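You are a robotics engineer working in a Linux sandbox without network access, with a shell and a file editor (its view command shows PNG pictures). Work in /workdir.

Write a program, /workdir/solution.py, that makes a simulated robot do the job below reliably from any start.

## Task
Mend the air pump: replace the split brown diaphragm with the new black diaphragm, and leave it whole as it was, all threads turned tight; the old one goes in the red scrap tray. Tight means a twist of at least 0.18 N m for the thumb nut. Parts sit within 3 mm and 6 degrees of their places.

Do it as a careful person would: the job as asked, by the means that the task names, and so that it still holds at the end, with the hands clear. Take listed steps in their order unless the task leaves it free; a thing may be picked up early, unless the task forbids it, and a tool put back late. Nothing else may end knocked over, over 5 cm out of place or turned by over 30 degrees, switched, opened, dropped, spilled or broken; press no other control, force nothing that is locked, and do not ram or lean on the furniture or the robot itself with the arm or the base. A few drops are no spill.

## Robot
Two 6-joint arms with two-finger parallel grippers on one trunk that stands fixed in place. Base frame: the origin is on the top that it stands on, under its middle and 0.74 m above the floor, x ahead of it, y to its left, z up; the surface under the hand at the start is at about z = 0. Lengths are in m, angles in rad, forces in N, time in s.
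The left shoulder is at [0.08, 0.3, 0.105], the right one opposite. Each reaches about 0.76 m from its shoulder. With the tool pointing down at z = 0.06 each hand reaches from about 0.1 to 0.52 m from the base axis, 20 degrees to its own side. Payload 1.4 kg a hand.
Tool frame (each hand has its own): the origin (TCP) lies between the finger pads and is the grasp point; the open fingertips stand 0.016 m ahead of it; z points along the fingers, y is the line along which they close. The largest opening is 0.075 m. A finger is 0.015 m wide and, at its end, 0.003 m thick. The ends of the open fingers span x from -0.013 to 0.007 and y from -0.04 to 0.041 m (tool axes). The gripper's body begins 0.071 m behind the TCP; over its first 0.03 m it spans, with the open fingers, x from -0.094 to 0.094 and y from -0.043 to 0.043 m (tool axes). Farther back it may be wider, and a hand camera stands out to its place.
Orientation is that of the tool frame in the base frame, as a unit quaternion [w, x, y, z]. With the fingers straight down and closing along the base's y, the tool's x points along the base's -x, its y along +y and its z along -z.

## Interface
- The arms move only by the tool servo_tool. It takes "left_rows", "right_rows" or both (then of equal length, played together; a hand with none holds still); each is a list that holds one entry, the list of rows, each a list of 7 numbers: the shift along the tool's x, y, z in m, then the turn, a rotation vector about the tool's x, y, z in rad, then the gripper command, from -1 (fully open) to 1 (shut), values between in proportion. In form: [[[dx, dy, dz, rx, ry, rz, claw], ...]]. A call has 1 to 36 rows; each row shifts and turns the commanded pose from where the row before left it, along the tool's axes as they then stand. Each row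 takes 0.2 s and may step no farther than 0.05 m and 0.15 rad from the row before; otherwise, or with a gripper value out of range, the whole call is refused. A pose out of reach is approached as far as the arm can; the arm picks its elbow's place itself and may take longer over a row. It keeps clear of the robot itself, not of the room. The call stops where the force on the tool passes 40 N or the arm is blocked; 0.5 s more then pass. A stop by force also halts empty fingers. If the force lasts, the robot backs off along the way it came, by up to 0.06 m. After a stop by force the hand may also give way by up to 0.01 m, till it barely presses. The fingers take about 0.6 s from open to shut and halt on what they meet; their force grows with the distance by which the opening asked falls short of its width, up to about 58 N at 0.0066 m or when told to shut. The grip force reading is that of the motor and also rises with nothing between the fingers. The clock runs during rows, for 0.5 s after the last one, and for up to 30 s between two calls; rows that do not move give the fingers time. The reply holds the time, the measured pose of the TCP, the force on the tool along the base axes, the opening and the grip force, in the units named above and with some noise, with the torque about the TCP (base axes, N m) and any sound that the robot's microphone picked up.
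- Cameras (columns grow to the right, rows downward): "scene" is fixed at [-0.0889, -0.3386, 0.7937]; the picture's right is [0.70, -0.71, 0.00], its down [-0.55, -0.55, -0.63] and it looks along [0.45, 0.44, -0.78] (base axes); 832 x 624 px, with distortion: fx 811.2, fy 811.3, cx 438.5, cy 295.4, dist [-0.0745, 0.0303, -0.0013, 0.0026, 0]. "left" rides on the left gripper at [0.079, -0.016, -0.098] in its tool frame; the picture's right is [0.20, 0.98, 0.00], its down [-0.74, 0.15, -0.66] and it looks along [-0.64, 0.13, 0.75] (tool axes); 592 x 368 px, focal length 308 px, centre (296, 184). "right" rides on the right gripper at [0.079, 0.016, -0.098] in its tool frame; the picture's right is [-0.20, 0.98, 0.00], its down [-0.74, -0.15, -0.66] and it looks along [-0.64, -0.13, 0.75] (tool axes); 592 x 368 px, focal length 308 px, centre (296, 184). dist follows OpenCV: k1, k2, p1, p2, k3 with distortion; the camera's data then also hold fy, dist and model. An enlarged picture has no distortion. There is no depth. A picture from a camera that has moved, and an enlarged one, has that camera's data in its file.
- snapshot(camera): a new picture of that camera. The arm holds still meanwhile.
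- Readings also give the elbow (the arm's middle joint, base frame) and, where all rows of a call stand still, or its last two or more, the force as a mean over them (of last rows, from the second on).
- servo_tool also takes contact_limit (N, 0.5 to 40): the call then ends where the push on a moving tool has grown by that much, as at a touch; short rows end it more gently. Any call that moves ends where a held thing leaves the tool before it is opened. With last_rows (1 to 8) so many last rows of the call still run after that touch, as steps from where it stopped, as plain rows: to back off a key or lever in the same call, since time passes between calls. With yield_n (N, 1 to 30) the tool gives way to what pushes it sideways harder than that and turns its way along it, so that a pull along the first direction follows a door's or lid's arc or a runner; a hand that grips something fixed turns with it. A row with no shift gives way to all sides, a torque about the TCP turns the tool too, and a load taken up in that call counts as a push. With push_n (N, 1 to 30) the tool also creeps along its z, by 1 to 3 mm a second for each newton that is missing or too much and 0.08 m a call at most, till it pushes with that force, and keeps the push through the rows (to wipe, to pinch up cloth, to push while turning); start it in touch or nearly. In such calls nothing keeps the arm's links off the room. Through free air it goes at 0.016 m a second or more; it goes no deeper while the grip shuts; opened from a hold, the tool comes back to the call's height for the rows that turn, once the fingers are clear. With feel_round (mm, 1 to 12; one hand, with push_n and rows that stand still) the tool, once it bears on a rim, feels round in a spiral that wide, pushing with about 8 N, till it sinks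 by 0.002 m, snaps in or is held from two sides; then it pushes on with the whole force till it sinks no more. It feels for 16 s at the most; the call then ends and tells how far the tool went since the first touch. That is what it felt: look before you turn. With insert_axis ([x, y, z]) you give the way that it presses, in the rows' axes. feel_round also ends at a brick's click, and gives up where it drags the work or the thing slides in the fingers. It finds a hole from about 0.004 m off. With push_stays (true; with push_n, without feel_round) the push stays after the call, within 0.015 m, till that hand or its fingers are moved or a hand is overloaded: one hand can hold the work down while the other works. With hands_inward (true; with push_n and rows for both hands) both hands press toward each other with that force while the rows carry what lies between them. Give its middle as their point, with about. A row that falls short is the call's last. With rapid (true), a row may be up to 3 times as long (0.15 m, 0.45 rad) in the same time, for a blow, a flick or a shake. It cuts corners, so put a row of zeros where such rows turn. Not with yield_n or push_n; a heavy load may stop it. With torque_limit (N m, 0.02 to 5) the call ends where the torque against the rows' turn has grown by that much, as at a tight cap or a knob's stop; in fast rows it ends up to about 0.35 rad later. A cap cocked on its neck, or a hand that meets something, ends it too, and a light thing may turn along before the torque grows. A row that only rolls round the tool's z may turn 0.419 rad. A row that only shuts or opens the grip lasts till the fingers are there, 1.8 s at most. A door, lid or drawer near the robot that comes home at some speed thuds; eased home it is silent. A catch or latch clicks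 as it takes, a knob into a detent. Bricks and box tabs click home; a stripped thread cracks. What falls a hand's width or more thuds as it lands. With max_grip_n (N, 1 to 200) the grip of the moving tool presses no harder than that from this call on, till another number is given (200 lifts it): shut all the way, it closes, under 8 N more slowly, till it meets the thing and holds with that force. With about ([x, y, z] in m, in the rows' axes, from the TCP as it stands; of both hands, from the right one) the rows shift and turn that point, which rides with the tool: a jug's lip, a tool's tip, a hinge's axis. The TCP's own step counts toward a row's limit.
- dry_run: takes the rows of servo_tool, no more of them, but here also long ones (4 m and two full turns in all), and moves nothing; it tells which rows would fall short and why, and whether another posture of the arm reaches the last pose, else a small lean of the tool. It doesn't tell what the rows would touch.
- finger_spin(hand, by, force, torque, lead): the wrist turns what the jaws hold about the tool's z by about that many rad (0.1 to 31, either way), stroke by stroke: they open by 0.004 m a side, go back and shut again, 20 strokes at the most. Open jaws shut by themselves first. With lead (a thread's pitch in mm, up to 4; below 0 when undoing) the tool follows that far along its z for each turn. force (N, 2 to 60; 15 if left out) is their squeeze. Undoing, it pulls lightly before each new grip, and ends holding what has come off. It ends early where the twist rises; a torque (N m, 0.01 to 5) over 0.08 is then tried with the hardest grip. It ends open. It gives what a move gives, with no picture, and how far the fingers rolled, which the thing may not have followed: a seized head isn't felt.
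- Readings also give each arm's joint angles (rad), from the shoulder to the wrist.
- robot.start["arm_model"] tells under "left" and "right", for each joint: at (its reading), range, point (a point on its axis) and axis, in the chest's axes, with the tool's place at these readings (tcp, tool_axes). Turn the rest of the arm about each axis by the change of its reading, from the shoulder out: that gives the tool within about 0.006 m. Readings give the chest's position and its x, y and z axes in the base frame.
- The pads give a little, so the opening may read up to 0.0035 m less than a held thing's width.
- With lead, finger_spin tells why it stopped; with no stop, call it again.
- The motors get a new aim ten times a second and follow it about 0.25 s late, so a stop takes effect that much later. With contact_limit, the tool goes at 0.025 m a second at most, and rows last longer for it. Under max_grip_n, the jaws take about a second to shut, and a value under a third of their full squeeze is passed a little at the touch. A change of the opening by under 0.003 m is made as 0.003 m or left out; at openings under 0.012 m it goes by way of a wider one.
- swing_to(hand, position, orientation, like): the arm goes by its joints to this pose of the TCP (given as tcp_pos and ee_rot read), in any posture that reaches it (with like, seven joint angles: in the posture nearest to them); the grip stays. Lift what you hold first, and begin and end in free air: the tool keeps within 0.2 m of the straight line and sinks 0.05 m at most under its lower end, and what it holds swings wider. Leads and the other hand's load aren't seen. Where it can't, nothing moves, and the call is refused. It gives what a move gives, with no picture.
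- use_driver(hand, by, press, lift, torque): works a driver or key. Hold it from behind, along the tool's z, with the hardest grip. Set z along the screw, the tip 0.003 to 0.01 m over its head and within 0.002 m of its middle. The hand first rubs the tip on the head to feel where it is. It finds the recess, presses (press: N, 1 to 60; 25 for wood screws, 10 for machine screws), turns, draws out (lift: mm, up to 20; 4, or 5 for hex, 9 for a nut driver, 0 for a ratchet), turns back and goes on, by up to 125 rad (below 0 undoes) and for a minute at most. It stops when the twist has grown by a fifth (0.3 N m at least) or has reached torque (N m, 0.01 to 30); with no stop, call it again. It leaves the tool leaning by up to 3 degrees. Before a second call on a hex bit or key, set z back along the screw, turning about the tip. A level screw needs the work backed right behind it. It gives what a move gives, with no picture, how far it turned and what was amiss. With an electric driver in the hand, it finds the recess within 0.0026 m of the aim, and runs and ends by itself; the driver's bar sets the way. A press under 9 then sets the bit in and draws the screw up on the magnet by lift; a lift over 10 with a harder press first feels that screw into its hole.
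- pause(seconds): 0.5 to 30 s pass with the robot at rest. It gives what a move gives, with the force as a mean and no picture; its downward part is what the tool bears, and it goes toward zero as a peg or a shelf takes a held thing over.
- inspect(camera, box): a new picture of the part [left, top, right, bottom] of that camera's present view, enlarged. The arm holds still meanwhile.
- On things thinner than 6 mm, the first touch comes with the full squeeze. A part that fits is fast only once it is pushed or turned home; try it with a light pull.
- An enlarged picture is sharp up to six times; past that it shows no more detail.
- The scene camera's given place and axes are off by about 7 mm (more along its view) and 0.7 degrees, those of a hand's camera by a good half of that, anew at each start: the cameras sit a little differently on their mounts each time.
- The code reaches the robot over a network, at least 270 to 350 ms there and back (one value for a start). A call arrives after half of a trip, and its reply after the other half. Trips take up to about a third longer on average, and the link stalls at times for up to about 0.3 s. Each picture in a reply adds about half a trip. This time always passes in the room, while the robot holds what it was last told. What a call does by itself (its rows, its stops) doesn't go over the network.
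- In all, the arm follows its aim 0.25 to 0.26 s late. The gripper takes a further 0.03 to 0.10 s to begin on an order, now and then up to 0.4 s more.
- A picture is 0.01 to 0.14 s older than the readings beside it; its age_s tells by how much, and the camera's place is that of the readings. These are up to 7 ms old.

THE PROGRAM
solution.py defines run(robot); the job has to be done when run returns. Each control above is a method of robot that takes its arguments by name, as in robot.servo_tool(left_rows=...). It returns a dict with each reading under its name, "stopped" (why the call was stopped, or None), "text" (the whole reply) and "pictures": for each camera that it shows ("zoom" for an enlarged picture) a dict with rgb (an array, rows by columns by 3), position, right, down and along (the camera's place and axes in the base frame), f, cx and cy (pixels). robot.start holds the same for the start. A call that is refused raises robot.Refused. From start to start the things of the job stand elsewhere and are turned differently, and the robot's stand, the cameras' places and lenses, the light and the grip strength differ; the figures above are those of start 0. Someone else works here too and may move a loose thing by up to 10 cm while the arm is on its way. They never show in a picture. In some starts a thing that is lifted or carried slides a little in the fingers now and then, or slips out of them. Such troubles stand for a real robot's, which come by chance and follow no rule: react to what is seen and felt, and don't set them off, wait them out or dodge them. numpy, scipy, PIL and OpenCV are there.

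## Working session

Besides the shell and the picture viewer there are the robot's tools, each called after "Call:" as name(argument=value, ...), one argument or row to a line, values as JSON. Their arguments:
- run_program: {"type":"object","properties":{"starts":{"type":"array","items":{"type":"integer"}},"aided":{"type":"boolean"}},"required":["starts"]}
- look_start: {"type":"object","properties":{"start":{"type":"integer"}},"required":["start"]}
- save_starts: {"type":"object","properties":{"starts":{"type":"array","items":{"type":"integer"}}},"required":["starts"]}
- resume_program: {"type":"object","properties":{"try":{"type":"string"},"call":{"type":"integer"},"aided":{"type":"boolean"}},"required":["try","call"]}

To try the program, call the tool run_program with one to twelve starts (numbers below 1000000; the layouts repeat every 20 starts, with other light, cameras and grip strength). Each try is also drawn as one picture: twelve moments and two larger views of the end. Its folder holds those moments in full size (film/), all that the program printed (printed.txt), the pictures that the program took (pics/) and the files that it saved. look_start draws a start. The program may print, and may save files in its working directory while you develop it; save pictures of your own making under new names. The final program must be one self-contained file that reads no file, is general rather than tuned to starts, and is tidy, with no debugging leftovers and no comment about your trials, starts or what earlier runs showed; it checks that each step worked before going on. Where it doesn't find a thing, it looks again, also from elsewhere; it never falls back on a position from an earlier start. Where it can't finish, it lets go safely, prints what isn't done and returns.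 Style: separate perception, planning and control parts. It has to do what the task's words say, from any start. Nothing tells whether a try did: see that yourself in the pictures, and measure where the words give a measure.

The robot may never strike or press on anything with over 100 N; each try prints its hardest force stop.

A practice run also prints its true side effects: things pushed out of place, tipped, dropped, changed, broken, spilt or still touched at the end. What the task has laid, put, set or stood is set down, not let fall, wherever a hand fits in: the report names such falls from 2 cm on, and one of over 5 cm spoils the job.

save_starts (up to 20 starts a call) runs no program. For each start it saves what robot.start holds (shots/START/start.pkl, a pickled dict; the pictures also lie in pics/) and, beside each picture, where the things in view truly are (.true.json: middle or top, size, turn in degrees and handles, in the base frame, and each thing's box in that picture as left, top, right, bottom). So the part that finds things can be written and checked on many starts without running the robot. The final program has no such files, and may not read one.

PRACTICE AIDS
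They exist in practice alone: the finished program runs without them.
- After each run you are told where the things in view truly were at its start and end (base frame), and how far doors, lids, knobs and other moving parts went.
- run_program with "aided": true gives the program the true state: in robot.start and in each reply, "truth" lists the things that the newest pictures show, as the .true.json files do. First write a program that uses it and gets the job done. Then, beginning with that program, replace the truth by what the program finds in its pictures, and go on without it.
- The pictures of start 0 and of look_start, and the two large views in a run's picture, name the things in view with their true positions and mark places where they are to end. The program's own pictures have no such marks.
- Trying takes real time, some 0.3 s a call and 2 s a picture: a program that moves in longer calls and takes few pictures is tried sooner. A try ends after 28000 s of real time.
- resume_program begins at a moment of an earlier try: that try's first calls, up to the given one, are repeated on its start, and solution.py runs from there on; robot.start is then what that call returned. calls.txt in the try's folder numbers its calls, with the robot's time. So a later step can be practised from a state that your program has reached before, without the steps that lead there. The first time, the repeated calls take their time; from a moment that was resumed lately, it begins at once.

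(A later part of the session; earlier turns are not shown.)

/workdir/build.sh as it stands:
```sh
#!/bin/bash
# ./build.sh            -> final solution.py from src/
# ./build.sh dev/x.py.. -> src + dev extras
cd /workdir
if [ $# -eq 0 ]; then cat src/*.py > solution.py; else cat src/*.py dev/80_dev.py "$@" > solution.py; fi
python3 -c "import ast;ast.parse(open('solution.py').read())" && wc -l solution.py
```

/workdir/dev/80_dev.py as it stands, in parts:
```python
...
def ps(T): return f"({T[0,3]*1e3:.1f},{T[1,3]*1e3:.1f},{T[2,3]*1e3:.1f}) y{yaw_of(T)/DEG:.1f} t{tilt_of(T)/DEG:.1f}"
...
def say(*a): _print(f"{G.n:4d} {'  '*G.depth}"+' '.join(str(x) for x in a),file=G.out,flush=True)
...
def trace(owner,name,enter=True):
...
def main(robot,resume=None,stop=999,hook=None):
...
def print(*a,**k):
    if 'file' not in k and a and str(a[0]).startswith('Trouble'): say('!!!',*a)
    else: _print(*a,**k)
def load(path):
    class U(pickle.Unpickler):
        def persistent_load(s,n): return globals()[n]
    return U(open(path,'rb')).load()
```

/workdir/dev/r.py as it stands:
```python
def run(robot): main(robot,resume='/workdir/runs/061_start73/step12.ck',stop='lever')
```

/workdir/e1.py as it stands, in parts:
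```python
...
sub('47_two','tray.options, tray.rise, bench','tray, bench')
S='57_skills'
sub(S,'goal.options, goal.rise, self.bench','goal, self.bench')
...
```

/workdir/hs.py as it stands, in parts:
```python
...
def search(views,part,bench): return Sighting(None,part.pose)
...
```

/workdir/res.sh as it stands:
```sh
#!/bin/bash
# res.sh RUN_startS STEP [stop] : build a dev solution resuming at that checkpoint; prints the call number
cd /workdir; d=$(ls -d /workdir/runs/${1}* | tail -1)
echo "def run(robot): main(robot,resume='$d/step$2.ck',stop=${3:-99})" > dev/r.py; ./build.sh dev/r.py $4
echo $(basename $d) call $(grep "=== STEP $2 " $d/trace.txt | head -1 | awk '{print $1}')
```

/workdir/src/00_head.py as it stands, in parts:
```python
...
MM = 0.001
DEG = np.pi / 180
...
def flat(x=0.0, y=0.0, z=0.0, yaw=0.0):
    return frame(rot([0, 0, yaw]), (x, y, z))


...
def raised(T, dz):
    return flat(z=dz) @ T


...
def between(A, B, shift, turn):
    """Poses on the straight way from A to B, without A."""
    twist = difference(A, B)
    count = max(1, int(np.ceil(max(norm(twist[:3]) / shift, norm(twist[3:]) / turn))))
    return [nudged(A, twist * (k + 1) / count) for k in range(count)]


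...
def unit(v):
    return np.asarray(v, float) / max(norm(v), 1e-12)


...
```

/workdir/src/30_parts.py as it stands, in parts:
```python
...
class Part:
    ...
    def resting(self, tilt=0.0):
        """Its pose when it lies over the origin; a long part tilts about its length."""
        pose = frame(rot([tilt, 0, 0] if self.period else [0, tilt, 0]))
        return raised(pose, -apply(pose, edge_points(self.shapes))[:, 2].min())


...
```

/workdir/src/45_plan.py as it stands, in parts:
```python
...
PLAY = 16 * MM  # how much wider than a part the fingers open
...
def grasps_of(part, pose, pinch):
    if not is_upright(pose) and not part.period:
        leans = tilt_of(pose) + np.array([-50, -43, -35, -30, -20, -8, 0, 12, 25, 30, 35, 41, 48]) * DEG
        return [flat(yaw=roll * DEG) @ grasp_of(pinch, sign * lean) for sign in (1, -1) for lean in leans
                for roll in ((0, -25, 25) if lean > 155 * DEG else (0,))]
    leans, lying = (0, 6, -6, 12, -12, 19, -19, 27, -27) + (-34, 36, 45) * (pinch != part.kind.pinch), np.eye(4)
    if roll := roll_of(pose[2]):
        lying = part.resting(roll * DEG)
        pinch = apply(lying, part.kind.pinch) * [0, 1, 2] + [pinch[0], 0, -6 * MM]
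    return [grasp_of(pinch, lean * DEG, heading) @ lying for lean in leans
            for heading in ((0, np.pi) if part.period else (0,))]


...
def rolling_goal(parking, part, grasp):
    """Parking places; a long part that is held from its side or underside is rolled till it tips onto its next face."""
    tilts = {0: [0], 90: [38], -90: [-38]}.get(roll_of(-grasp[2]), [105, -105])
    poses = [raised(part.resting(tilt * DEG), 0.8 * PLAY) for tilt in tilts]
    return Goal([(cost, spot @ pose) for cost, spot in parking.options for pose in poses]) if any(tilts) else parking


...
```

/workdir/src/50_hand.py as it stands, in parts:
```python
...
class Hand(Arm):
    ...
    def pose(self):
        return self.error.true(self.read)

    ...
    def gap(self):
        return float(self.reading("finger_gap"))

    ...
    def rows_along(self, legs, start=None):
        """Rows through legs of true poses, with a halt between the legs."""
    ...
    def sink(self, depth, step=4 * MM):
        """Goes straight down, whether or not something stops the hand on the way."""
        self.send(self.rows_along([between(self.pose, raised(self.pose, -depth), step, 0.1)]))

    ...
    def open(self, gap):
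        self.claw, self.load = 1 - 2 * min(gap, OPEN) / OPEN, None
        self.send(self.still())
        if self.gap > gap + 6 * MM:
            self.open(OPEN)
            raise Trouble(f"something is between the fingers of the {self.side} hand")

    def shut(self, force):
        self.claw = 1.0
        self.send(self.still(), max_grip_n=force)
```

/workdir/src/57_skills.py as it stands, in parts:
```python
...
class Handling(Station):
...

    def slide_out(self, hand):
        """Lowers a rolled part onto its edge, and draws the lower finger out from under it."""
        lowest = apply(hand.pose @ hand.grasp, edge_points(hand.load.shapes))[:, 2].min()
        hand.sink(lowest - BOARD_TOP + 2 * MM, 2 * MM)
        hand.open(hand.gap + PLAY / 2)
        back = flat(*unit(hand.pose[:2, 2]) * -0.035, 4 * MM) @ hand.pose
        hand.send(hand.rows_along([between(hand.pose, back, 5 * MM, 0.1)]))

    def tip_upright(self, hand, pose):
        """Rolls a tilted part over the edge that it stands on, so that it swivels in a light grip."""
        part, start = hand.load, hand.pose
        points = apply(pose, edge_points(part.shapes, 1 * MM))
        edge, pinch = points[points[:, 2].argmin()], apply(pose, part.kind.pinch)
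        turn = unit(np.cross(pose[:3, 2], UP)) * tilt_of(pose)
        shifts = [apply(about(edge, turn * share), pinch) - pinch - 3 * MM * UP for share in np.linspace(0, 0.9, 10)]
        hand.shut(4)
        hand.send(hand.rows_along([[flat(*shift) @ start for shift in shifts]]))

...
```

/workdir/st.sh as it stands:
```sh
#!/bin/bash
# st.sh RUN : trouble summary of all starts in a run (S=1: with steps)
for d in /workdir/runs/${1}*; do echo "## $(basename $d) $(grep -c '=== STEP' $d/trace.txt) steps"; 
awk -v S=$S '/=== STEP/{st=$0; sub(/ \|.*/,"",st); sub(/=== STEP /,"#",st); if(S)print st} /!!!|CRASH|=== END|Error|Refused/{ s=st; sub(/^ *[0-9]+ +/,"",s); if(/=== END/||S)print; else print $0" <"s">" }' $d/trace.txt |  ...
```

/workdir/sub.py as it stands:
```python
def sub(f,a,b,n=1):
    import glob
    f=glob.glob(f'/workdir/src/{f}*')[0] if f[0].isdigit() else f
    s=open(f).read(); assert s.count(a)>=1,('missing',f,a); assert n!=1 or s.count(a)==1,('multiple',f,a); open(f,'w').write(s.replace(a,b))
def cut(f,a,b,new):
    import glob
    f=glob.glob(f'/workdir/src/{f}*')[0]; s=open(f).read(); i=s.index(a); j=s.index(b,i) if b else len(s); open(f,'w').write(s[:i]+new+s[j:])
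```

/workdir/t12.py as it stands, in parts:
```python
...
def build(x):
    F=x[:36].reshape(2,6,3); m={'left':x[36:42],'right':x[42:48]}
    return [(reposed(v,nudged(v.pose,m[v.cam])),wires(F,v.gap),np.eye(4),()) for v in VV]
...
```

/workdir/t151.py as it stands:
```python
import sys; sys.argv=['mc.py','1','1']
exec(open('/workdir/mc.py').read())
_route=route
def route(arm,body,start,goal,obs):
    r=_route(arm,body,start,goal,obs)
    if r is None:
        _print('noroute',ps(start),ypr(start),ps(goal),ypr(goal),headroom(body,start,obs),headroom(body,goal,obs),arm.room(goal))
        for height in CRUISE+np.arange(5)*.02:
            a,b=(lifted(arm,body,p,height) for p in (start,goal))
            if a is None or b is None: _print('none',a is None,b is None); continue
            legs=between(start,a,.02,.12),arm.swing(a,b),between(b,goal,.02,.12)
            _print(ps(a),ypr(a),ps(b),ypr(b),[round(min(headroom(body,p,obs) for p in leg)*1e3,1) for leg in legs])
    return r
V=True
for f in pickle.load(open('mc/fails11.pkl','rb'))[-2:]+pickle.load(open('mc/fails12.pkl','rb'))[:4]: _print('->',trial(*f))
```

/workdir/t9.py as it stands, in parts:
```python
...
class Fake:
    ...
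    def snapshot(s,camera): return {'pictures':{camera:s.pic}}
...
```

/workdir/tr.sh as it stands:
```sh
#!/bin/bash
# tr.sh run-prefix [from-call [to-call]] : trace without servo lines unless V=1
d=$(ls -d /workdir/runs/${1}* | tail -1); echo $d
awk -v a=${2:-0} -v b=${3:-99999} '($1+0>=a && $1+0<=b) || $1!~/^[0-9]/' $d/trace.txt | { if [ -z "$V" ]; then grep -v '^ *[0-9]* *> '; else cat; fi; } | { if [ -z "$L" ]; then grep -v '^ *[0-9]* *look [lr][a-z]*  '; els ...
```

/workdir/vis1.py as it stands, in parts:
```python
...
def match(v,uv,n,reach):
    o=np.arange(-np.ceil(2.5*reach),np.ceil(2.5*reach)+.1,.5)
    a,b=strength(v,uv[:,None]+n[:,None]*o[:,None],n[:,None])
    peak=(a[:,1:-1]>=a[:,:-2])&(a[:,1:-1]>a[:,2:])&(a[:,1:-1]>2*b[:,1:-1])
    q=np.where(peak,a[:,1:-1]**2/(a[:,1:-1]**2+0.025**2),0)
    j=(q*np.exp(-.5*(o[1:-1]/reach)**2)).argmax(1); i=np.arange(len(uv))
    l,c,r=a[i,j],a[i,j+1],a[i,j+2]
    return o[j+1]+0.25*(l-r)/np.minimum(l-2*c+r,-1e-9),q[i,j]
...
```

```bash
cd /workdir && V=1 L=1 ./tr.sh 063_start73 371 403 | grep -v -E "> [lr]" | cut -c1-220 | head -40;  V=1 L=1 ./tr.sh 063_start73 438 456 | cut -c1-200; ls runs/063_start73/pics | head -80 | tr '\n' ' '; ls runs/063_start73/film; sed -n 1,36p src/30_parts.py
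```

```text
/workdir/runs/063_start73
 371 === STEP 12 find the cover | real 4s cpu 0s sim 0s
 371 make_safe 
 373 look left [273.3 342.6 121.8] [29.5 -0. 0.] innov [-0.3 0.7 0.2 0. 0. -0.2]
 373 leads cover @ 373 [(0.45, 411, 261, 27), (0.1, 285, 529, 28)] [0.1s]
 375 look left [273.1 375.5 121.7] [-29.3 0.1 0.] innov [-0.4 1.3 0.3 0.1 0.1 0.2]
 375 leads cover @ 375 [(0.46, 394, 217, 27)] [0.1s]
 377 look left [321.3 376.6 121.2] [-15.5 -0.1 0.] innov [0.4 0.8 0.5 -0.1 0.1 -0.1]
 377 leads cover @ 377 [(0.52, 403, 242, 27)] [0.1s]
 379 look left [366. 341.1 119.2] [120.1 -0.3 0.7] innov [0.1 0.7 -0.3 -0. 0.1 -0.1]
 379 leads cover @ 379 [(0.15, 443, 499, 18)] [0.0s]
 382 look left [200.6 481.5 121.5] [-60.1 -0.3 0.1] innov [-0.7 0.8 -0.2 -0.2 0.1 -0.1]
 382 leads cover @ 382 [(0.23, 179, 466, 18), (0.19, 390, 486, 28)] [0.1s]
 385 look left [268.5 407.2 121.] [150.1 0. -0.1] innov [-1. 1.5 -0.2 -0.2 -0. 0.2]
 385 leads cover @ 385 [(0.03, 255, 541, 18)] [0.0s]
 388 look left [317.2 195.6 120.4] [-14.7 0. -0.] innov [0.5 1.4 -0.1 -0. 0. 0.1]
 388 leads cover @ 388 [(0.36, 473, 359, 28)] [0.1s]
 390 look left [327.7 165.4 120.9] [44.5 0.1 0.1] innov [-0.2 0.1 -0.4 0.1 0. -0.]
 390 leads cover @ 390 [(0.37, 405, 197, 27), (0.18, 274, 496, 18)] [0.1s]
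 392 look left [179.7 89.6 122.6] [60.3 -0.1 -0.2] innov [0.1 1.1 0.2 -0.2 0.1 0.2]
 392 leads cover @ 392 [(0.52, 404, 215, 27)] [0.0s]
 394 look left [228.1 170.5 119.2] [-119.7 -0.4 -0.4] innov [-0.6 0.1 -0. -0.1 -0. 0.]
 394 leads cover @ 394 [] [0.0s]
 396 look left [319.6 -13.4 123.7] [44.2 -0.2 -0.3] innov [-0.4 0.7 0.5 0.1 0.1 -0.2]
 396 leads cover @ 396 [(0.37, 266, 464, 28), (0.34, 207, 387, 37)] [0.1s]
 398 look left [319.1 25. 121.4] [-29.2 0.3 0.2] innov [1. 1.5 0.1 0.2 0.1 0.1]
 398 leads cover @ 398 [(0.41, 407, 182, 27)] [0.0s]
 400 look left [114.7 22. 120.7] [-15.3 0.4 0.4] innov [0.2 0.5 -0.1 0.2 0. -0.]
 400 leads cover @ 400 [(0.49, 417, 277, 37)] [0.1s]
 402 look left [134.9 40.4 121.1] [-74.7 -0.3 -0.2] innov [-0.3 0.5 0.5 0.1 0.1 0.]
 402 leads cover @ 402 [] [0.0s]
/workdir/runs/063_start73
 438 look left [420.4 247.1 71.8] [66.9 0.2 0.7] innov [0.3 0.4 0.1 -0.4 0.4 0.1] load [246.6 -116.2 41.1]
 438 held cover gap55.8 [0.5 0.1 -0.3] L0.80 S0.96 n142 [0. 0. 0.2 -0.3] | slip L0.80 S0.97 n143 [0.3 0. 0.2 -0.4]
 438 reach_for left -> reach c7.4 (419.2,306.2,58.0) y88.9 t105.0 tool[88.9 -0.3 -74.7] 
 438 set_down left reach c7.4 (419.2,306.2,58.0) y88.9 t105.0 tool[88.9 -0.3 -74.7] 0.025
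 439 > l 27r [395.1 260.5 148.6] F [-0.1 -0.1 0.8] Mz 0.02 gap 55.8 
 440 look left [393.1 257.6 128.3] [89.1 -0.7 -73.3] innov [-0. 0.2 0.9 0.2 -0. 0.1] load [247.3 -87.1 97.3]
 442 > l 9r [423.2 311.3 102.5] F [-1. 0. 1.6] Mz 0.04 gap 55.8 
 443 look left [420.3 308.1 85.4] [89.3 0.3 -74.9] innov [-0.4 0.4 -0.1 -0.2 0.2 -0.] load [304. -95.5 54.3]
 443 held cover gap55.8 [0.5 0.1 -0.3] L0.85 S0.94 n138 [0.1 -0.2 -0. -0.6] | slip L0.84 S0.80 n116 [1.3 -0.1 -1.5 0.1]
 444 > l 2r [422.5 309. 80.4] F [-0.3 -0.4 1.8] Mz 0.0 gap 55.8 
 445 > l 3r [422. 309.8 71.6] F [0.9 0.3 2.1] Mz 0.05 gap 55.8 
 445 slide_out left
 446 > l 7r [422.3 309.7 64.4] F [-2.3 -1.8 5.3] Mz 0.05 gap 55.8 
 447 > l 1r [422.9 308.9 69.] F [-1.5 0.6 2.8] Mz 0.0 gap 63.6 
 448 > l 8r [389.4 312. 68.5] F [1.3 -0.5 0.] Mz 0.04 gap 63.6 
 449 > l 1r [389.7 311.9 72.6] F [0.3 0.3 3.1] Mz 0.02 gap 71.7 
 450 > l 3r [387.4 311.2 95.3] F [-0.6 -0.3 -0.8] Mz -0.01 gap 71.7 
 451 > l 1r [390.3 312.8 104.5] F [0.3 -0.2 -3.1] Mz 0.04 gap 71.7 
 452 > l 36r [438.4 341.4 121.5] F [-1. 1.2 0.2] Mz 0.02 gap 71.7 
 453 > l 4r [440.5 335.8 126.] F [-1.6 -0.2 -0.3] Mz 0.02 gap 71.7 
 454 look left [427.4 337.3 123.] [-104.5 0. 0.2] innov [0. 1.8 -0.1 -0.1 0. 0.1]
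 454 leads cover @ 454 [(0.7, 457, 321, 18)] [0.0s]
 454 examine cover [457. 321. 18.]
 455 > l 3r [470.2 348.8 124.4] F [-3.6 0. -2.4] Mz -0.07 gap 71.7 
 456 look left [457. 349.5 121.6] [-90.9 0.1 0.4] innov [-0.5 -0.7 -0.5 -0.1 0.1 -0.2]
420_left.json 420_left.png 422_left.json 422_left.png 424_left.json 424_left.png 426_left.json 426_left.png 430_left.json 430_left.png 433_left.json 433_left.png 436_left.json 436_left.png 438_left.json 438_left.png 440_left.json 440_left.png 443_left.json 443_left.png 445_left.json 445_left.png 447_left.json 447_left.png 449_left.json 449_left.png 451_left.json 451_left.png 454_right.json 454_right.png 457_right.json 457_right.png 459_right.json 459_right.png 461_right.json 461_right.png 465_left.json 465_left.png 466_zoom.json 466_zoom.png 468_left.json 468_left.png 469_zoom.json 469_zoom.png 472_left.json 472_left.png 473_zoom.json 473_zoom.png 475_left.json 475_left.png 476_zoom.json 476_zoom.png 480_left.json 480_left.png 483_left.json 483_left.png 485_left.json 485_left.png 487_left.json 487_left.png 489_left.json 489_left.png 491_left.json 491_left.png 492_zoom.json 492_zoom.png 494_left.json 494_left.png 506_left.json 506_left.png 508_left.json 508_left.png 509_zoom.json 509_zoom.png 512_left.json 512_left.png 513_zoom.json 513_zoom.png 518_left.json 518_left.png 00_744s.png
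01_784s.png
02_877s.png
03_936s.png
04_986s.png
05_1103s.png
06_1164s.png
07_1292s.png
08_1362s.png
09_1440s.png
10_1612s.png
11_1623s.png


# ======================================================================================
# Perception: the parts, in millimetres, each with its origin under its middle
# ======================================================================================

BLACK = (-5.0, -0.95), (-0.15, 0.15), (-0.16, 0.22)
BLUE = (-3.0, -0.15), (-0.5, -0.08), (0.05, 0.45)
BRASS = (-2.6, 0.3), (0.05, 0.55), (-2.5, -0.55)
BROWN = (-3.0, -0.1), (0.19, 0.8), (-0.65, -0.03)
RED = (-2.4, 0.2), (0.45, 2.0), (-0.3, 0.25)
TAN = (-3.0, -0.3), (0.13, 0.48), (-0.62, -0.2)

BLOCK = [Box((-77.5, -27.7, 0), (77.5, 27.7, 21))]
STUDS = [Cylinder(x, 3, 22, 66) for x in (-66, 66)] + [Cylinder(x, 2, 67) for x in (-66, 66)]
STUD = [Cylinder(0, 3, 1, 8), Cylinder(0, 2, 9)]
WORKS = [Cylinder(-44, 6, 22, 38), Cylinder(-44, 2.7, 38, 48), Box((22, -19, 22), (52, 19, 30)),
         Box((27, -10, 30), (47, 10, 34))]
BOSS = [Cylinder(-12, 10.5, 22, 29.5), Cylinder(-12, 9.1, 31)]
CUP = [Cylinder(0, 13.9, 0, 12), Cylinder(0, 10.5, 0), Cylinder(0, 2.5, 14, 25), Cylinder(0, 1.5, 26)]
BAR = [Box((-50, -9, 0), (30, 9, 8)), Cylinder(-41, 3.3, 8), Cylinder(-9, 3.3, 8)]
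MAGNET = [Box((30, -9, 0), (50, 9, 9))]
HOOD = [Box((-77.7, -27.9, 0), (77.7, 27.9, 35.6)), Cylinder(-66, 3.7, 36), Cylinder(66, 3.7, 36)]
HOLLOW = [Box((-74.7, -24.9, 0), (74.7, 24.9, 30))]
KNOB = [Cylinder(0, 7.5, 0, 5), Cylinder(0, 12.4, 5, 16), Cylinder(0, 3.1, 16)]
WALL = [Box((41.5, -44, 0), (44, 44, 21), sharp=False), Wire(np.array([[(44, -34, 21), (44, 34, 21)]]) * MM)]
DISH = sum((placed(WALL, flat(yaw=k * np.pi / 2)) for k in range(4)), [Box((-42, -42, 0), (42, 42, 4), sharp=False)])


@dataclass(eq=False)
class Kind:
    """How a part looks and how it is handled."""
    patches: dict  # its shapes by colour; the first colour is the one that is searched for
    period: float  # the turn after which it looks the same again; 0 if it is round
    tilts: tuple = (0,)  # at which it may lie
    pinch: tuple = (0, 0, 0)  # the point between the pads
```

```bash
cd /workdir && python3 - <<'E'
from sub import *
sub('45_plan','[105, -105]','[112, -112]')
sub('45_plan','raised(part.resting(tilt * DEG), 0.8 * PLAY)','raised(part.resting(tilt * DEG), PLAY / 2)')
sub('45_plan','+ [pinch[0], 0, -6 * MM]','+ [pinch[0], 0, -3 * MM]')
cut('57_skills','    def slide_out','    def tip_upright','''    def slide_out(self, hand):
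        """Presses a rolled part onto its edge, so that it rolls on in a light grip, and draws the fingers off it."""
        hand.shut(4)
        hand.sink(0.025, 2 * MM)
        hand.open(hand.gap + PLAY / 2)
        back = flat(*unit(hand.pose[:2, 2]) * -0.035, 4 * MM) @ hand.pose
        hand.send(hand.rows_along([between(hand.pose, back, 5 * MM, 0.1)]))

''')
E
cat > dev/e21.py <<'E'
_so=Handling.slide_out
def slide_out(s,h):
    sd=h.send
    def send(rows,**o):
        r=sd(rows,**o); x=h.robot.snapshot(camera=h.side); say('!!! true',[(t['name'],t.get('middle')) for t in x.get('truth',[]) if 'cover' in t['name']],ps(h.pose)); return r
    h.send=send
    try: _so(s,h)
    finally: del h.send
Handling.slide_out=slide_out
E
./build.sh && python3 lint.py; python3 t151.py | tail -10; ./res.sh 063_start73 14 16 dev/e21.py; cat dev/r.py; python3 -c "
import pickle
f=open('/workdir/runs/063_start73/events.pkl','rb'); e=pickle.load(f); print([t for t in e['truth'] if 'cover' in t['name']])" 2>&1 | tail -2
```

```text
2684 solution.py
unused globals []
unused attrs []
unknown attrs []
lines 2684 over 120: 0
2 pick cover l (263,52,45)y-71t180 [-71   0   0]
12 down cover (248,309,56)y32t112 [ 32   0 -68]
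30 pick cover l (248,309,56)y32t112 [ 25 -18  23]
40 down cover (414,285,34)y92t38 [107 -12 -54]
-> None
2 pick cover l (252,103,45)y-71t180 [-71   0   0]
12 down cover (248,309,56)y32t112 [ 32   0 -68]
30 pick cover l (248,309,56)y32t112 [ 25 -18  23]
40 down cover (414,285,34)y92t38 [107 -12 -54]
-> None
2819 solution.py
063_start73 call 425
def run(robot): main(robot,resume='/workdir/runs/063_start73/step14.ck',stop=16)
[{'name': 'air pump cover', 'centre': [0.429, 0.244, 0.027], 'size': [0.156, 0.056, 0.036], 'yaw': -115.0, 'tilt': 180, 'foot_top_z': [0.009, 0.045]}]
```

```bash
cd /workdir && sed -i "s/t.get('middle')/t.get('centre'),t.get('tilt')/" dev/e21.py && ./res.sh 063_start73 14 16 dev/e21.py; grep -n "105\|tipping\|fallen" hs.py
```

```text
2819 solution.py
063_start73 call 425
88:        p.pose=flat(*p.pose[:2,3],lv,yaw)@p.resting(DEG*((0 if t<29*DEG else 46 if t<70*DEG else 90 if t<110*DEG else 180) if p.kind is NUT else (0 if t<55*DEG else 131 if t>105*DEG else 90)))
```

Call:
resume_program(
  try="063_start73",
  call=425,
  aided=true,
)

```text
start 73: the program ran to its end; ended at 1129 s after 87 calls; force stops 0; side effects: none; picture: runs/064_start73/film.png
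truly, at the start (base frame, m): air pump chassis middle [0.232, 0.058, 0.043], turned -112.0 degrees; air pump cover middle [0.232, 0.058, 0.049], turned -112.0 degrees; new black diaphragm middle [0.144, 0.306, 0.01], turned -122.0 degrees; thumb nut middle [0.256, 0.119, 0.075], turned -112.0 degrees; thumb nut middle [0.207, -0.003, 0.075], turned -112.0 degrees; scrap top [0.239, -0.111, 0.013], turned -93.0 degrees; grey project board middle [0.31, 0.101, 0.005], turned -93.0 degrees; air pump leaflet middle [0.585, 0.1, 0.133], turned -90.0 degrees; red scrap tray middle [0.239, -0.111, 0.02], turned -93.0 degrees; orange towel middle [0.389, 0.569, 0.022], its own corners [[0.479, 0.58, 0.003], [0.396, 0.669, 0.003], [0.305, 0.68, 0.022], [0.308, 0.441, 0.005]], 30% lying open; cream laundry basket middle [0.54, -0.635, 0.045], turned 90.0 degrees; teal t-shirt middle [0.544, -0.658, 0.046], its own corners (two of the hem, then the upper outer ends) [[0.662, -0.655, 0.007], [0.533, -0.676, 0.005], [0.63, -0.528, 0.006], [0.622, -0.722, 0.005]], the middle of its top edge [0.428, -0.627, 0.007], 13% lying open
truly, at the end (base frame, m): air pump chassis middle [0.231, 0.059, 0.043], turned -112.0 degrees; magnet arm middle [0.232, 0.061, 0.052], turned -112.0 degrees; air pump cover middle [0.441, 0.305, 0.027], turned -93.0 degrees; new black diaphragm middle [0.259, 0.23, 0.022], turned 41.0 degrees; thumb nut middle [0.302, 0.283, 0.022], turned 71.0 degrees; thumb nut middle [0.342, 0.19, 0.017], turned 16.0 degrees; split brown diaphragm middle [0.235, 0.07, 0.044], turned -112.0 degrees; scrap top [0.239, -0.111, 0.013], turned -93.0 degrees; orange towel middle [0.389, 0.569, 0.022], its own corners [[0.479, 0.58, 0.003], [0.396, 0.669, 0.003],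 [0.305, 0.68, 0.022], [0.308, 0.441, 0.005]], 30% lying open; folded teal t-shirt middle [0.129, -0.669, 0.029], turned -89.0 degrees; folded teal t-shirt middle [0.146, -0.664, 0.009], turned -91.0 degrees; red scrap tray middle [0.239, -0.111, 0.02], turned -93.0 degrees; cream laundry basket middle [0.54, -0.635, 0.045], turned 90.0 degrees; grey project board middle [0.31, 0.101, 0.005], turned -93.0 degrees; teal t-shirt middle [0.544, -0.658, 0.046], its own corners (two of the hem, then the upper outer ends) [[0.662, -0.655, 0.007], [0.533, -0.676, 0.005], [0.63, -0.528, 0.006], [0.622, -0.722, 0.005]], the middle of its top edge [0.428, -0.627, 0.007], 13% lying open
```

```bash
cd /workdir; V=1 ./tr.sh 064_start73 425 520 | grep -v -E "leads|confirm" | grep -A14 -E "slide_out|search" | cut -c1-170 | head -70
```

```text
 445 slide_out left
 446 > l 1r max_grip_n=4 [420.6 310.6 68.5] F [0.3 -0.1 -0.6] Mz 0.02 gap 55.8 
 447 !!! true [('air pump cover', [0.447, 0.302, 0.045], 112)] (416.3,307.6,54.5) y-96.8 t112.0
 448 > l 13r [426.2 312. 61.6] F [-2. -0.1 2.5] Mz 0.03 gap 55.8 
 449 !!! true [('air pump cover', [0.454, 0.304, 0.041], 108)] (422.7,309.4,47.5) y-97.3 t108.7
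 450 > l 1r [426.2 311.6 62.4] F [0.6 0.2 2.2] Mz -0.03 gap 63.9 
 451 !!! true [('air pump cover', [0.451, 0.304, 0.04], 103)] (422.8,309.1,48.1) y-97.2 t108.4
 452 > l 8r [393. 319.1 61.5] F [1.8 -1. 0.1] Mz 0.02 gap 63.9 
 453 !!! true [('air pump cover', [0.44, 0.305, 0.037], 90)] (389.3,314.5,48.2) y-97.1 t109.1
 454 > l 1r [392.7 318.6 64.8] F [-0.1 -0.9 3.9] Mz 0.08 gap 71.7 
 455 > l 3r [388.7 317.5 82.4] F [1.6 0.3 -4.1] Mz 0.04 gap 71.7 
 456 > l 2r [393.7 319.2 95.5] F [0.5 -0.1 -1.9] Mz 0.02 gap 71.7 
 457 > l 36r [437.2 338. 123.2] F [-4.5 0.9 -2.1] Mz 0.02 gap 71.7 
 458 > l 3r [439.7 335.2 126.6] F [-0.3 0. 0.3] Mz 0.0 gap 71.7 
 460 > l 36r [430. 275.5 121.4] F [-2.2 -0.5 -1.7] Mz -0.03 gap 71.7 
--
 471 search cover -> L0.64 S0.86 n307 v0.90 (411.3,309.2,37.1) y87.1 t89.8 [3.6s]
 471 === STEP 15 stand the cover in a free place | real 229s cpu 19s sim 1043s
 471 park cover
 472 > dry every row is in reach
 472 plan cover -> transfer left c6.0 reach c0.7 (411.3,309.2,37.1) y87.1 t89.8 tool[87.1 -0.1 -0.2] 
 472 pick cover transfer left c6.0 reach c0.7 (411.3,309.2,37.1) y87.1 t89.8 tool[87.1 -0.1 -0.2]
 472 approach left cover (429.1,308.2,71.1) y-92.9 t179.8
 473 > l 3r [442. 313.1 120.7] F [6.5 1.6 1.6] Mz 0.01 gap 71.7 
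 475 > l 3r [443.1 312.1 94.8] F [3.6 0.5 2.5] Mz 0.0 gap 71.7 
 477 > l 2r [442. 311.5 74.3] F [0.2 0.1 0.2] Mz -0.01 gap 71.7 
 478 > l 1r [442.1 311.8 69.2] F [-5.1 -0.1 -1.1] Mz -0.01 gap 71.7 
 479 > l 1r [443.1 309.4 71.3] F [-8. -0.7 -2.4] Mz -0.05 gap 71.7 
 481 > l 1r max_grip_n=20 [443.2 309.2 71.2] F [-1.8 -0.5 0.1] Mz 0.05 gap 35.7 
 483 > l 5r [442.1 309. 96.4] F [-1.8 -1.2 -2.3] Mz 0.03 gap 35.7 
 484 held cover gap35.7 [-1.4 18. 33.7] L0.65 S0.92 n118 [0. -0.5 -0.2 0.5] | slip L0.65 S0.92 n118 [0.3 -0.5 -0.5 0.5]
--
 491 slide_out left
 492 > l 1r max_grip_n=4 [412.3 309.1 81.7] F [0. 0.5 -1.5] Mz -0.02 gap 36.0 
 493 !!! true [('air pump cover', [0.441, 0.304, 0.046], 38)] (403.9,305.3,67.4) y-90.7 t128.5
 494 > l 13r [422.1 310.4 73.6] F [-1.6 0.8 3.3] Mz 0.04 gap 36.0 
 495 !!! true [('air pump cover', [0.453, 0.305, 0.04], 35)] (414.3,307.1,58.7) y-90.8 t124.9
 496 > l 1r [423. 310.3 74.4] F [0.2 -0.5 0.2] Mz -0.01 gap 43.9 
 497 !!! true [('air pump cover', [0.451, 0.305, 0.039], 31)] (415.3,307.0,59.5) y-90.8 t124.8
 498 > l 8r [381.9 312.7 67.6] F [4.5 0.5 -1.] Mz 0.09 gap 43.9 
 499 !!! true [('air pump cover', [0.441, 0.305, 0.027], 0)] (373.9,307.2,53.4) y-90.8 t127.3
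 500 > l 1r [381.7 311.6 67.9] F [0.6 -0.3 0.4] Mz 0.0 gap 71.7 
 501 > l 3r [379. 312. 95.4] F [1.7 -0.9 -4.4] Mz 0.06 gap 71.7 
 502 > l 36r [440.5 334.7 126.3] F [-7.5 -1. -4.1] Mz 0.05 gap 71.7 
 503 > l 2r [441. 334.3 127.] F [-2. -0.3 -0.4] Mz 0.01 gap 71.7 
 504 examine cover [435. 319. 27.]
 505 > l 2r [456.4 346.3 122.8] F [-2.6 0.1 -1.6] Mz 0.02 gap 71.7 
--
 511 search cover -> L0.67 S0.91 n357 v0.99 (429.3,306.6,9.0) y89.2 t0.0 [3.8s]
 512 > l 25r [222.8 468. 182.5] F [1.2 0.8 0.7] Mz 0.01 gap 71.7 
 512 === END UNDONE take off the lever real 315s cpu 32s sim 1129s
```

```bash
cd /workdir; python3 - <<'E'
import glob,re
for f in sorted(glob.glob('runs/06[01]*/trace.txt')):
    mg={'l':None,'r':None}; gap={'l':75,'r':75}
    for l in open(f):
        m=re.search(r'> ([lr]) (\d+)r (.*?)\[.*gap ([\d.]+)',l)
        if not m: continue
        s,n,o,g=m[1],int(m[2]),m[3],float(m[4])
        k=re.search(r'max_grip_n=(\d+)',o)
        if k: mg[s]=int(k[1])
        elif mg[s] is not None and mg[s]<=10 and g<gap[s]-3: print(f[5:16],l.split()[0],mg[s],gap[s],g,n)
        gap[s]=g
E
sed -n 80,95p hs.py
```

```text
060_start80 414 10 74.7 35.7 1
060_start81 393 10 74.7 44.9 1
060_start83 381 10 74.8 43.8 1
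060_start86 497 10 75.1 44.9 1
060_start86 755 4 43.8 33.9 1
060_start87 532 10 75.1 41.9 1
060_start89 383 10 74.4 44.4 1
061_start10 471 10 75.1 33.5 1
061_start73 518 10 74.8 43.9 1
061_start94 452 10 74.9 43.7 1
        return r
    setattr(cls,name,g)
wrapm(Handling,'pick',lambda s,p,plan:s.robot.note('pick',p.name,plan.arm.side[0],ps(plan.pick.pose),ypr(plan.pick.tool)))
def settle(s,p):
    if p.kind is COVER and p.pose is not None and 30*DEG<tilt_of(p.pose)<110*DEG and abs(tilt_of(p.pose)-np.pi/2)>.1:
        c=apply(p.pose,COVER.pinch); r=roll_of(p.pose[2]); p.pose=flat(*c[:2],.009,yaw_of(p.pose))@p.resting(r*DEG); p.pose=flat(*(c-apply(p.pose,COVER.pinch))[:2])@p.pose
    if not p.period and p.pose is not None and not is_upright(p.pose):
        t=tilt_of(p.pose); yaw=np.arctan2(p.pose[1,2],p.pose[0,2]); lv=s.bench.levels(p.pose[None,:3,3],p)[0]
        p.pose=flat(*p.pose[:2,3],lv,yaw)@p.resting(DEG*((0 if t<29*DEG else 46 if t<70*DEG else 90 if t<110*DEG else 180) if p.kind is NUT else (0 if t<55*DEG else 131 if t>105*DEG else 90)))
wrapm(Handling,'set_down',lambda s,h,r,rise:s.robot.note('down',h.load.name,ps(r.pose),ypr(r.tool)))
wrapm(Station,'forget',settle)
wrapm(Handling,'engage',lambda s,h,p,r:s.robot.note('engage',p.name,h.side[0],ypr(r.tool)))
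wrapm(Job,'hold_down',lambda s,h:s.robot.note('hold',h.arm.side[0],h.spot*1e3,ypr(h.tool)))
wrapm(Job,'do',lambda s,step:V and _print('==',step.name))
_print=print
def print(*a,**k):
```

```bash
cd /workdir && sed -i 's/30\*DEG<tilt_of(p.pose)<110\*DEG/30*DEG<tilt_of(p.pose)<115*DEG/' hs.py; S=1 N=200 ./st.sh 061 | awk '/^## /{p=($2=="061_start98"||$2=="061_start111"||$2=="061_start94"||$2=="061_start96")} p' | cut -c1-130 | awk '/^## /{n=0} {n++; if(n==1||(n>14&&n<40)) print}'
```

```text
## 061_start111 25 steps
 379 !!! DROP thumb nut 2 (440.3,-206.8,79.6) y119.5 t0.3
 380 thumb nut 2 has slipped out of right hand.
 380 #11 find thumb nut 2
 389 #12 take off cover
 415 #13 take off lever
 443 #14 put old diaphragm in scrap tray
 479 !!! DROP old diaphragm (318.7,-243.5,118.3) y-36.2 t5.3
 480 old diaphragm has slipped out of right hand.
 480 #15 find old diaphragm
 481 there is no clear way for left hand.
 481 #16 find old diaphragm
 481 there is no clear way for left hand.
 481 #17 find old diaphragm
 481 there is no clear way for left hand.
 481 #18 find old diaphragm
 481 there is no clear way for left hand.
 481 #19 find old diaphragm
 481 there is no clear way for left hand.
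 481 #20 find old diaphragm
 481 there is no clear way for left hand.
 481 #21 find old diaphragm
 481 there is no clear way for left hand.
 481 #22 find old diaphragm
 481 there is no clear way for left hand.
 481 #23 find old diaphragm
## 061_start94 37 steps
 347 lever has slipped out of left hand.
 347 #10 find lever
 356 #11 take off lever
 381 #12 put old diaphragm in scrap tray
 427 #13 fit new diaphragm
 439 !!! DROP new diaphragm (219.7,254.6,80.8) y15.3 t0.2
 440 new diaphragm has slipped out of left hand.
 440 #14 find new diaphragm
 449 #15 stand new diaphragm in a free place
 484 #16 fit new diaphragm
 519 #17 fit lever
 552 #18 fit cover
 552 cover seems to lie where no hand can move it.
 552 #19 find cover
 562 #20 fit cover
 562 cover seems to lie where no hand can move it.
 562 #21 find cover
 571 #22 fit cover
 571 cover seems to lie where no hand can move it.
 571 #23 find cover
 579 #24 stand cover in a free place
 579 cover seems to lie where no hand can move it.
 579 #25 find cover
 587 #26 stand cover in a free place
 587 cover seems to lie where no hand can move it.
## 061_start96 35 steps
 300 #9 find cover
 310 #10 take off lever
 332 !!! DROP lever (259.7,346.2,68.1) y176.6 t0.4
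 333 lever has slipped out of left hand.
 333 #11 find lever
 354 #12 put old diaphragm in scrap tray
 399 #13 fit new diaphragm
 435 #14 fit lever
 475 lever does not go onto its pins.
 475 #15 fit lever
 496 #16 fit cover
 509 cover has slipped out of left hand.
 509 #17 find cover
 519 #18 fit cover
 535 cover has slipped out of left hand.
 535 #19 find cover
 587 #20 stand cover in a free place
 587 cover seems to lie where no hand can move it.
 587 #21 find cover
 599 #22 stand cover in a free place
 599 cover seems to lie where no hand can move it.
 599 #23 find cover
 625 #24 stand cover in a free place
 625 cover seems to lie where no hand can move it.
 625 #25 find cover
## 061_start98 33 steps
 200 #9 stand thumb nut 1 in a free place
 220 !!! DROP thumb nut 1 (421.2,-10.7,112.0) y-156.6 t117.3
 221 thumb nut 1 has slipped out of right hand.
 221 #10 find thumb nut 1
 233 #11 take off thumb nut 2
 352 #12 take off cover
 378 #13 take off lever
 402 #14 put old diaphragm in scrap tray
 446 #15 fit new diaphragm
 484 #16 fit lever
 512 #17 fit cover
 548 #18 screw on and tighten thumb nut 1
 556 thumb nut 1 is not to be seen where it was.
 556 #19 find thumb nut 1
 567 #20 screw on and tighten thumb nut 1
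 573 thumb nut 1 is not to be seen where it was.
 573 #21 find thumb nut 1
 584 #22 screw on and tighten thumb nut 1
 589 thumb nut 1 is not to be seen where it was.
 589 #23 find thumb nut 1
 600 #24 screw on and tighten thumb nut 1
 605 thumb nut 1 is not to be seen where it was.
 605 #25 find thumb nut 1
 616 #26 screw on and tighten thumb nut 1
 622 thumb nut 1 is not to be seen where it was.
```

```bash
cd /workdir && V=1 ./tr.sh 061_start96 496 540 | grep -v -E "leads" | cut -c1-190; S=1 N=200 ./st.sh 061 | grep -i -E "^## |cover.*slipped|DROP cover" | cut -c1-100; grep -h "slipped out" runs/05*/trace.txt runs/060*/trace.txt | sed 's/.*the \(.*\) has slipped.*/\1/' | sort | uniq -c; ls -d runs/05[0456]* runs/060* | wc -l
```

```text
/workdir/runs/061_start96
 496 confirm pump L0.84 S0.66 n810 v0.48 (293.3,58.3,9.0) y-138.8 t0.0 d [-0.1 0.1 0.]
 496 seated lever L0.86 S0.86 n475 [-0.5 -0.3 1.2 -0.6 2.9 -0.2]
 496 === STEP 16 fit the cover | real 1318s cpu 123s sim 960s
 496 fetch cover
 497 > dry every row is in reach
 497 plan cover -> transfer left c0.3 reach c0.1 (415.0,261.1,9.0) y85.7 t0.0 tool[-94.3 0. -0.] 
 497 pick cover transfer left c0.3 reach c0.1 (415.0,261.1,9.0) y85.7 t0.0 tool[-94.3 0. -0.]
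 497 approach left cover (415.0,261.1,38.0) y85.7 t180.0
 498 > l 1r [291.7 43. 96.4] F [-0.3 0.2 -0.6] Mz 0.01 gap 72.3 
 499 > l 34r [419.4 259. 92.1] F [1. -0.2 1.6] Mz -0.02 gap 72.3 
 500 confirm cover L0.80 S0.95 n132 v0.62 (415.0,261.1,9.0) y85.5 t0.0 d [0.1 -0.1 -0.2]
 501 > l 3r [419.4 259. 59.1] F [-4.2 0.1 -0.1] Mz 0.07 gap 72.3 
 502 confirm cover L0.85 S0.95 n158 v0.68 (414.8,261.2,9.0) y85.6 t0.0 d [-0.2 0.1 0.1]
 503 > l 2r [420.2 259.6 35.8] F [1.1 0.2 0.1] Mz -0.02 gap 72.3 
 504 > l 1r [420. 259.2 36.3] F [1.6 -0.4 0.4] Mz 0.02 gap 72.3 
 505 confirm cover L0.87 S0.96 n176 v0.67 (414.3,261.4,9.0) y85.7 t0.0 d [-0.6 0.2 0.1]
 506 > l 1r [420.8 259.3 38.4] F [-0.8 1.2 -0.2] Mz -0.03 gap 72.3 
 507 > l 1r max_grip_n=20 [421.8 259.8 40.3] F [-0.1 -0.2 0.2] Mz 0.03 gap 55.6 
 509 > l 6r [420. 260. 66.] F [-1. -0.6 0.1] Mz -0.05 gap 40.6 stopped in row 6 (left hand): the held thing left the tool; the commanded pose is now the measured one ['st
 509 !!! Trouble: the cover has slipped out of the left hand.
 509 === STEP 17 find the cover | real 1340s cpu 124s sim 984s
 509 make_safe 
 510 > l 1r [420.2 259.5 66.3] F [0.1 0.2 -0.1] Mz -0.02 gap 56.7 
 511 > l 5r [420.4 260. 109.6] F [-0.3 -0.2 -1.2] Mz 0.01 gap 56.7 
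 512 > l 6r [401.2 288. 119.9] F [-0.5 -0.4 -1.9] Mz -0.05 gap 56.7 
 513 examine cover [420. 278. 29.]
 514 > l 2r [407.6 307.5 123.9] F [-2.4 0. -0.2] Mz 0.01 gap 56.7 
 517 > l 20r [390.9 264.5 121.2] F [-0.7 -0.4 -1.4] Mz -0.05 gap 56.7 
 519 search cover -> L0.76 S0.85 n368 v0.89 (415.8,259.5,9.0) y86.5 t0.0 [1.3s]
 519 === STEP 18 fit the cover | real 1367s cpu 131s sim 1002s
 519 fetch cover
 520 > dry every row is in reach
 520 plan cover -> transfer left c1.3 reach c1.2 (415.8,259.5,9.0) y86.5 t0.0 tool[-93.5 0. 0.] 
 520 pick cover transfer left c1.3 reach c1.2 (415.8,259.5,9.0) y86.5 t0.0 tool[-93.5 0. 0.]
 520 approach left cover (415.8,259.5,38.0) y86.5 t180.0
 521 > l 1r [391.1 265.4 121.6] F [0.1 0.8 -1.] Mz -0.02 gap 71.5 
 522 > l 25r [421.5 258.3 86.7] F [2. 0.3 0.6] Mz 0.02 gap 71.5 
 523 confirm cover L0.81 S0.96 n137 v0.68 (416.1,259.3,9.0) y86.5 t0.0 d [0.3 -0.2 0.]
 524 > l 3r [421.7 257.5 60.8] F [-0.3 -0.5 1.] Mz 0.02 gap 71.5 
 525 confirm cover L0.87 S0.96 n158 v0.68 (416.0,259.4,9.0) y86.5 t0.0 d [-0.2 0.1 0.]
 526 > l 2r [421.3 255.3 37.2] F [-0.6 0.9 2.2] Mz 0.03 gap 71.5 
 527 confirm cover L0.86 S0.95 n171 v0.67 (415.4,259.7,9.0) y86.7 t0.0 d [-0.6 0.3 0.2]
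 528 > l 1r [419.3 256.2 37.5] F [-1.9 0.1 0.3] Mz -0.04 gap 71.5 
 529 > l 1r [422.2 257. 38.] F [-1.2 -0.7 -0.1] Mz 0.0 gap 71.5 
 530 > l 1r [421.8 257.2 38.2] F [1.6 -0.3 -0.5] Mz -0.01 gap 71.5 
 531 > l 1r max_grip_n=20 [421.7 257.4 39.8] F [0.1 -0.6 0.2] Mz 0.01 gap 55.6 
 533 > l 5r [419.2 258.4 68.1] F [0.6 0.1 -2.4] Mz -0.01 gap 55.6 
 534 held cover gap55.6 [0.7 0. 30.1] L0.79 S0.96 n158 [-0.1 -0. 0.2 -0.3] | slip L0.81 S0.95 n156 [-0.5 0. 0.4 -0.2]
 534 reach_for left -> reach c0.2 (293.3,58.3,31.0) y41.2 t0.0 tool[-138.7 0.4 -0.] 
 534 engage left cover reach c0.2 (293.3,58.3,31.0) y41.2 t0.0 tool[-138.7 0.4 -0.]
 534 line_up left cover reach c0.2 (293.3,58.3,31.0) y41.2 t0.0 tool[-138.7 0.4 -0.]
 535 > l 12r [428.1 126.8 132.5] F [-0.1 0.4 -0.1] Mz 0.0 gap 37.7 stopped in row 8 (left hand): the held thing left the tool; the commanded pose is now the measured one 
 535 !!! Trouble: the cover has slipped out of the left hand.
 535 === STEP 19 find the cover | real 1394s cpu 133s sim 1028s
 535 make_safe 
 536 > l 1r [427.5 127.2 131.2] F [-1.1 0.9 -1.2] Mz 0.02 gap 53.8 
 537 > l 18r [403. 286.7 120.5] F [6. 0.1 2.] Mz -0.03 gap 53.8 
 539 > l 17r [383.2 256.1 121.8] F [-0.9 -0.2 -0.8] Mz -0.02 gap 53.8 
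## 061_start100 27 steps
## 061_start102 28 steps
 332 !!! DROP cover (213.9,73.4,97.7) y-90.5 t0.4
 333 cover has slipped out of left hand.
## 061_start107 27 steps
 324 !!! DROP cover (396.6,72.3,95.3) y102.9 t0.2
 325 cover has slipped out of left hand.
## 061_start111 25 steps
## 061_start73 32 steps
 370 !!! DROP cover (346.1,207.2,106.6) y51.4 t0.8
 371 cover has slipped out of left hand.
## 061_start92 24 steps
 473 !!! DROP cover (368.5,-265.7,64.9) y121.6 t0.4
 474 cover has slipped out of right hand.
## 061_start94 37 steps
 316 !!! DROP cover (430.2,179.1,95.4) y90.8 t1.3
 317 cover has slipped out of left hand.
## 061_start95 31 steps
 295 !!! DROP cover (338.4,335.3,125.0) y98.2 t6.8
 296 cover has slipped out of left hand.
## 061_start96 35 steps
 299 !!! DROP cover (388.7,248.2,35.2) y86.4 t0.3
 509 cover has slipped out of left hand.
 535 cover has slipped out of left hand.
## 061_start97 24 steps
 291 !!! DROP cover (312.2,-166.8,103.7) y116.3 t1.4
 292 cover has slipped out of right hand.
## 061_start98 33 steps
## 061_start99 31 steps
      2 lever
      3 new diaphragm
      4 thumb nut 1
      3 thumb nut 2
48
```

```bash
cd /workdir && sed -n 478,482p runs/061_start111/calls.txt | cut -c1-100; cat > mres.py <<'E'
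# python3 mres.py RUN_startS:STEP:stop ... : one dev solution that resumes any of these (told apart by the robot's time)
import sys,re,subprocess
T={}
for a in sys.argv[1:]:
    if a.endswith('.py'): continue
    d,k,stop=a.split(':'); p=f'/workdir/runs/{d}'
    n=int(next(l for l in open(p+'/trace.txt') if f'=== STEP {k} ' in l).split()[0])
    l=next(l for l in open(p+'/calls.txt') if re.match(rf'\s*{n}\b',l)); t=float(re.findall(r'([\d.]+) ?s',l)[0])
    T[t]=(f'{p}/step{k}.ck',int(stop) if stop.isdigit() else stop); print(d,'call',n,t)
open('/workdir/dev/r.py','w').write(f'def run(robot):\n    T={T!r}; ck,stop=T[min(T,key=lambda t:abs(t-robot.start["time"]))]; main(robot,resume=ck,stop=stop)\n')
subprocess.run(['./build.sh','dev/r.py']+[a for a in sys.argv[1:] if a.endswith('.py')])
E
python3 mres.py "061_start111:15:fit the new" 061_start98:18:20 061_start94:18:screw 061_start96:19:screw 061_start102:8:lever; cat dev/r.py; grep "=== STEP" runs/061_start102/trace.txt | sed -n 7,11p | cut -c1-80
```

```text
478 911.1 s servo_tool
479 913.2 s servo_tool
480 914.4 s servo_tool
481 916.6 s servo_tool
482 921.4 s servo_tool
2811 solution.py
061_start111 call 480 914.4
061_start98 call 548 1092.8
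061_start94 call 552 1117.8
061_start96 call 535 1028.5
061_start102 call 333 612.6
def run(robot):
    T={914.4: ('/workdir/runs/061_start111/step15.ck', 'fit the new'), 1092.8: ('/workdir/runs/061_start98/step18.ck', 20), 1117.8: ('/workdir/runs/061_start94/step18.ck', 'screw'), 1028.5: ('/workdir/runs/061_start96/step19.ck', 'screw'), 612.6: ('/workdir/runs/061_start102/step8.ck', 'lever')}; ck,stop=T[min(T,key=lambda t:abs(t-robot.start["time"]))]; main(robot,resume=ck,stop=stop)
 195 === STEP 6 take off the thumb nut 2 | real 483s cpu 38s sim 370s
 312 === STEP 7 take off the cover | real 758s cpu 51s sim 569s
 333 === STEP 8 find the cover | real 810s cpu 53s sim 613s
 354 === STEP 9 stand the cover in a free place | real 896s cpu 72s sim 677s
 358 === STEP 10 find the cover | real 906s cpu 72s sim 689s
```

Call:
resume_program(
  try="061_start111",
  call=480,
  aided=true,
)

```text
start 111: the program ran to its end; ended at 1168 s after 84 calls; force stops 0; side effects: ap old was dropped, not set down; picture: runs/065_start111/film.png
truly, at the start (base frame, m): air pump chassis middle [0.327, -0.166, 0.043], turned -62.0 degrees; air pump cover middle [0.327, -0.166, 0.049], turned -62.0 degrees; new black diaphragm middle [0.19, 0.05, 0.01], turned 97.0 degrees; thumb nut middle [0.296, -0.108, 0.075], turned -62.0 degrees; thumb nut middle [0.358, -0.224, 0.075], turned -62.0 degrees; scrap top [0.315, -0.331, 0.013], turned -89.0 degrees; orange towel middle [0.439, 0.369, 0.022], its own corners [[0.529, 0.38, 0.003], [0.446, 0.469, 0.003], [0.355, 0.48, 0.022], [0.358, 0.241, 0.005]], 30% lying open; red scrap tray middle [0.315, -0.331, 0.02], turned -89.0 degrees; grey project board middle [0.37, -0.115, 0.005], turned -89.0 degrees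; air pump leaflet middle [0.642, -0.058, 0.133], turned -91.0 degrees
truly, at the end (base frame, m): air pump chassis middle [0.327, -0.167, 0.043], turned -61.0 degrees; magnet arm middle [0.457, -0.353, 0.014], turned -149.0 degrees; air pump cover middle [0.37, -0.025, 0.027], turned -29.0 degrees; new black diaphragm middle [0.305, 0.122, 0.022], turned 168.0 degrees; thumb nut middle [0.436, -0.172, 0.017], turned 153.0 degrees; thumb nut middle [0.426, -0.294, 0.017], turned 109.0 degrees; split brown diaphragm middle [0.377, -0.174, 0.019], turned -102.0 degrees; scrap top [0.315, -0.331, 0.013], turned -89.0 degrees; red scrap tray middle [0.315, -0.331, 0.02], turned -89.0 degrees; orange towel middle [0.439, 0.369, 0.022], its own corners [[0.529, 0.38, 0.003], [0.446, 0.469, 0.003], [0.355, 0.48, 0.022], [0.358, 0.241, 0.005]], 30% lying open; grey project board middle [0.37, -0.115, 0.005], turned -89.0 degrees; folded teal t-shirt middle [0.179, -0.869, 0.029], turned -89.0 degrees; folded teal t-shirt middle [0.196, -0.864, 0.009], turned -91.0 degrees
```

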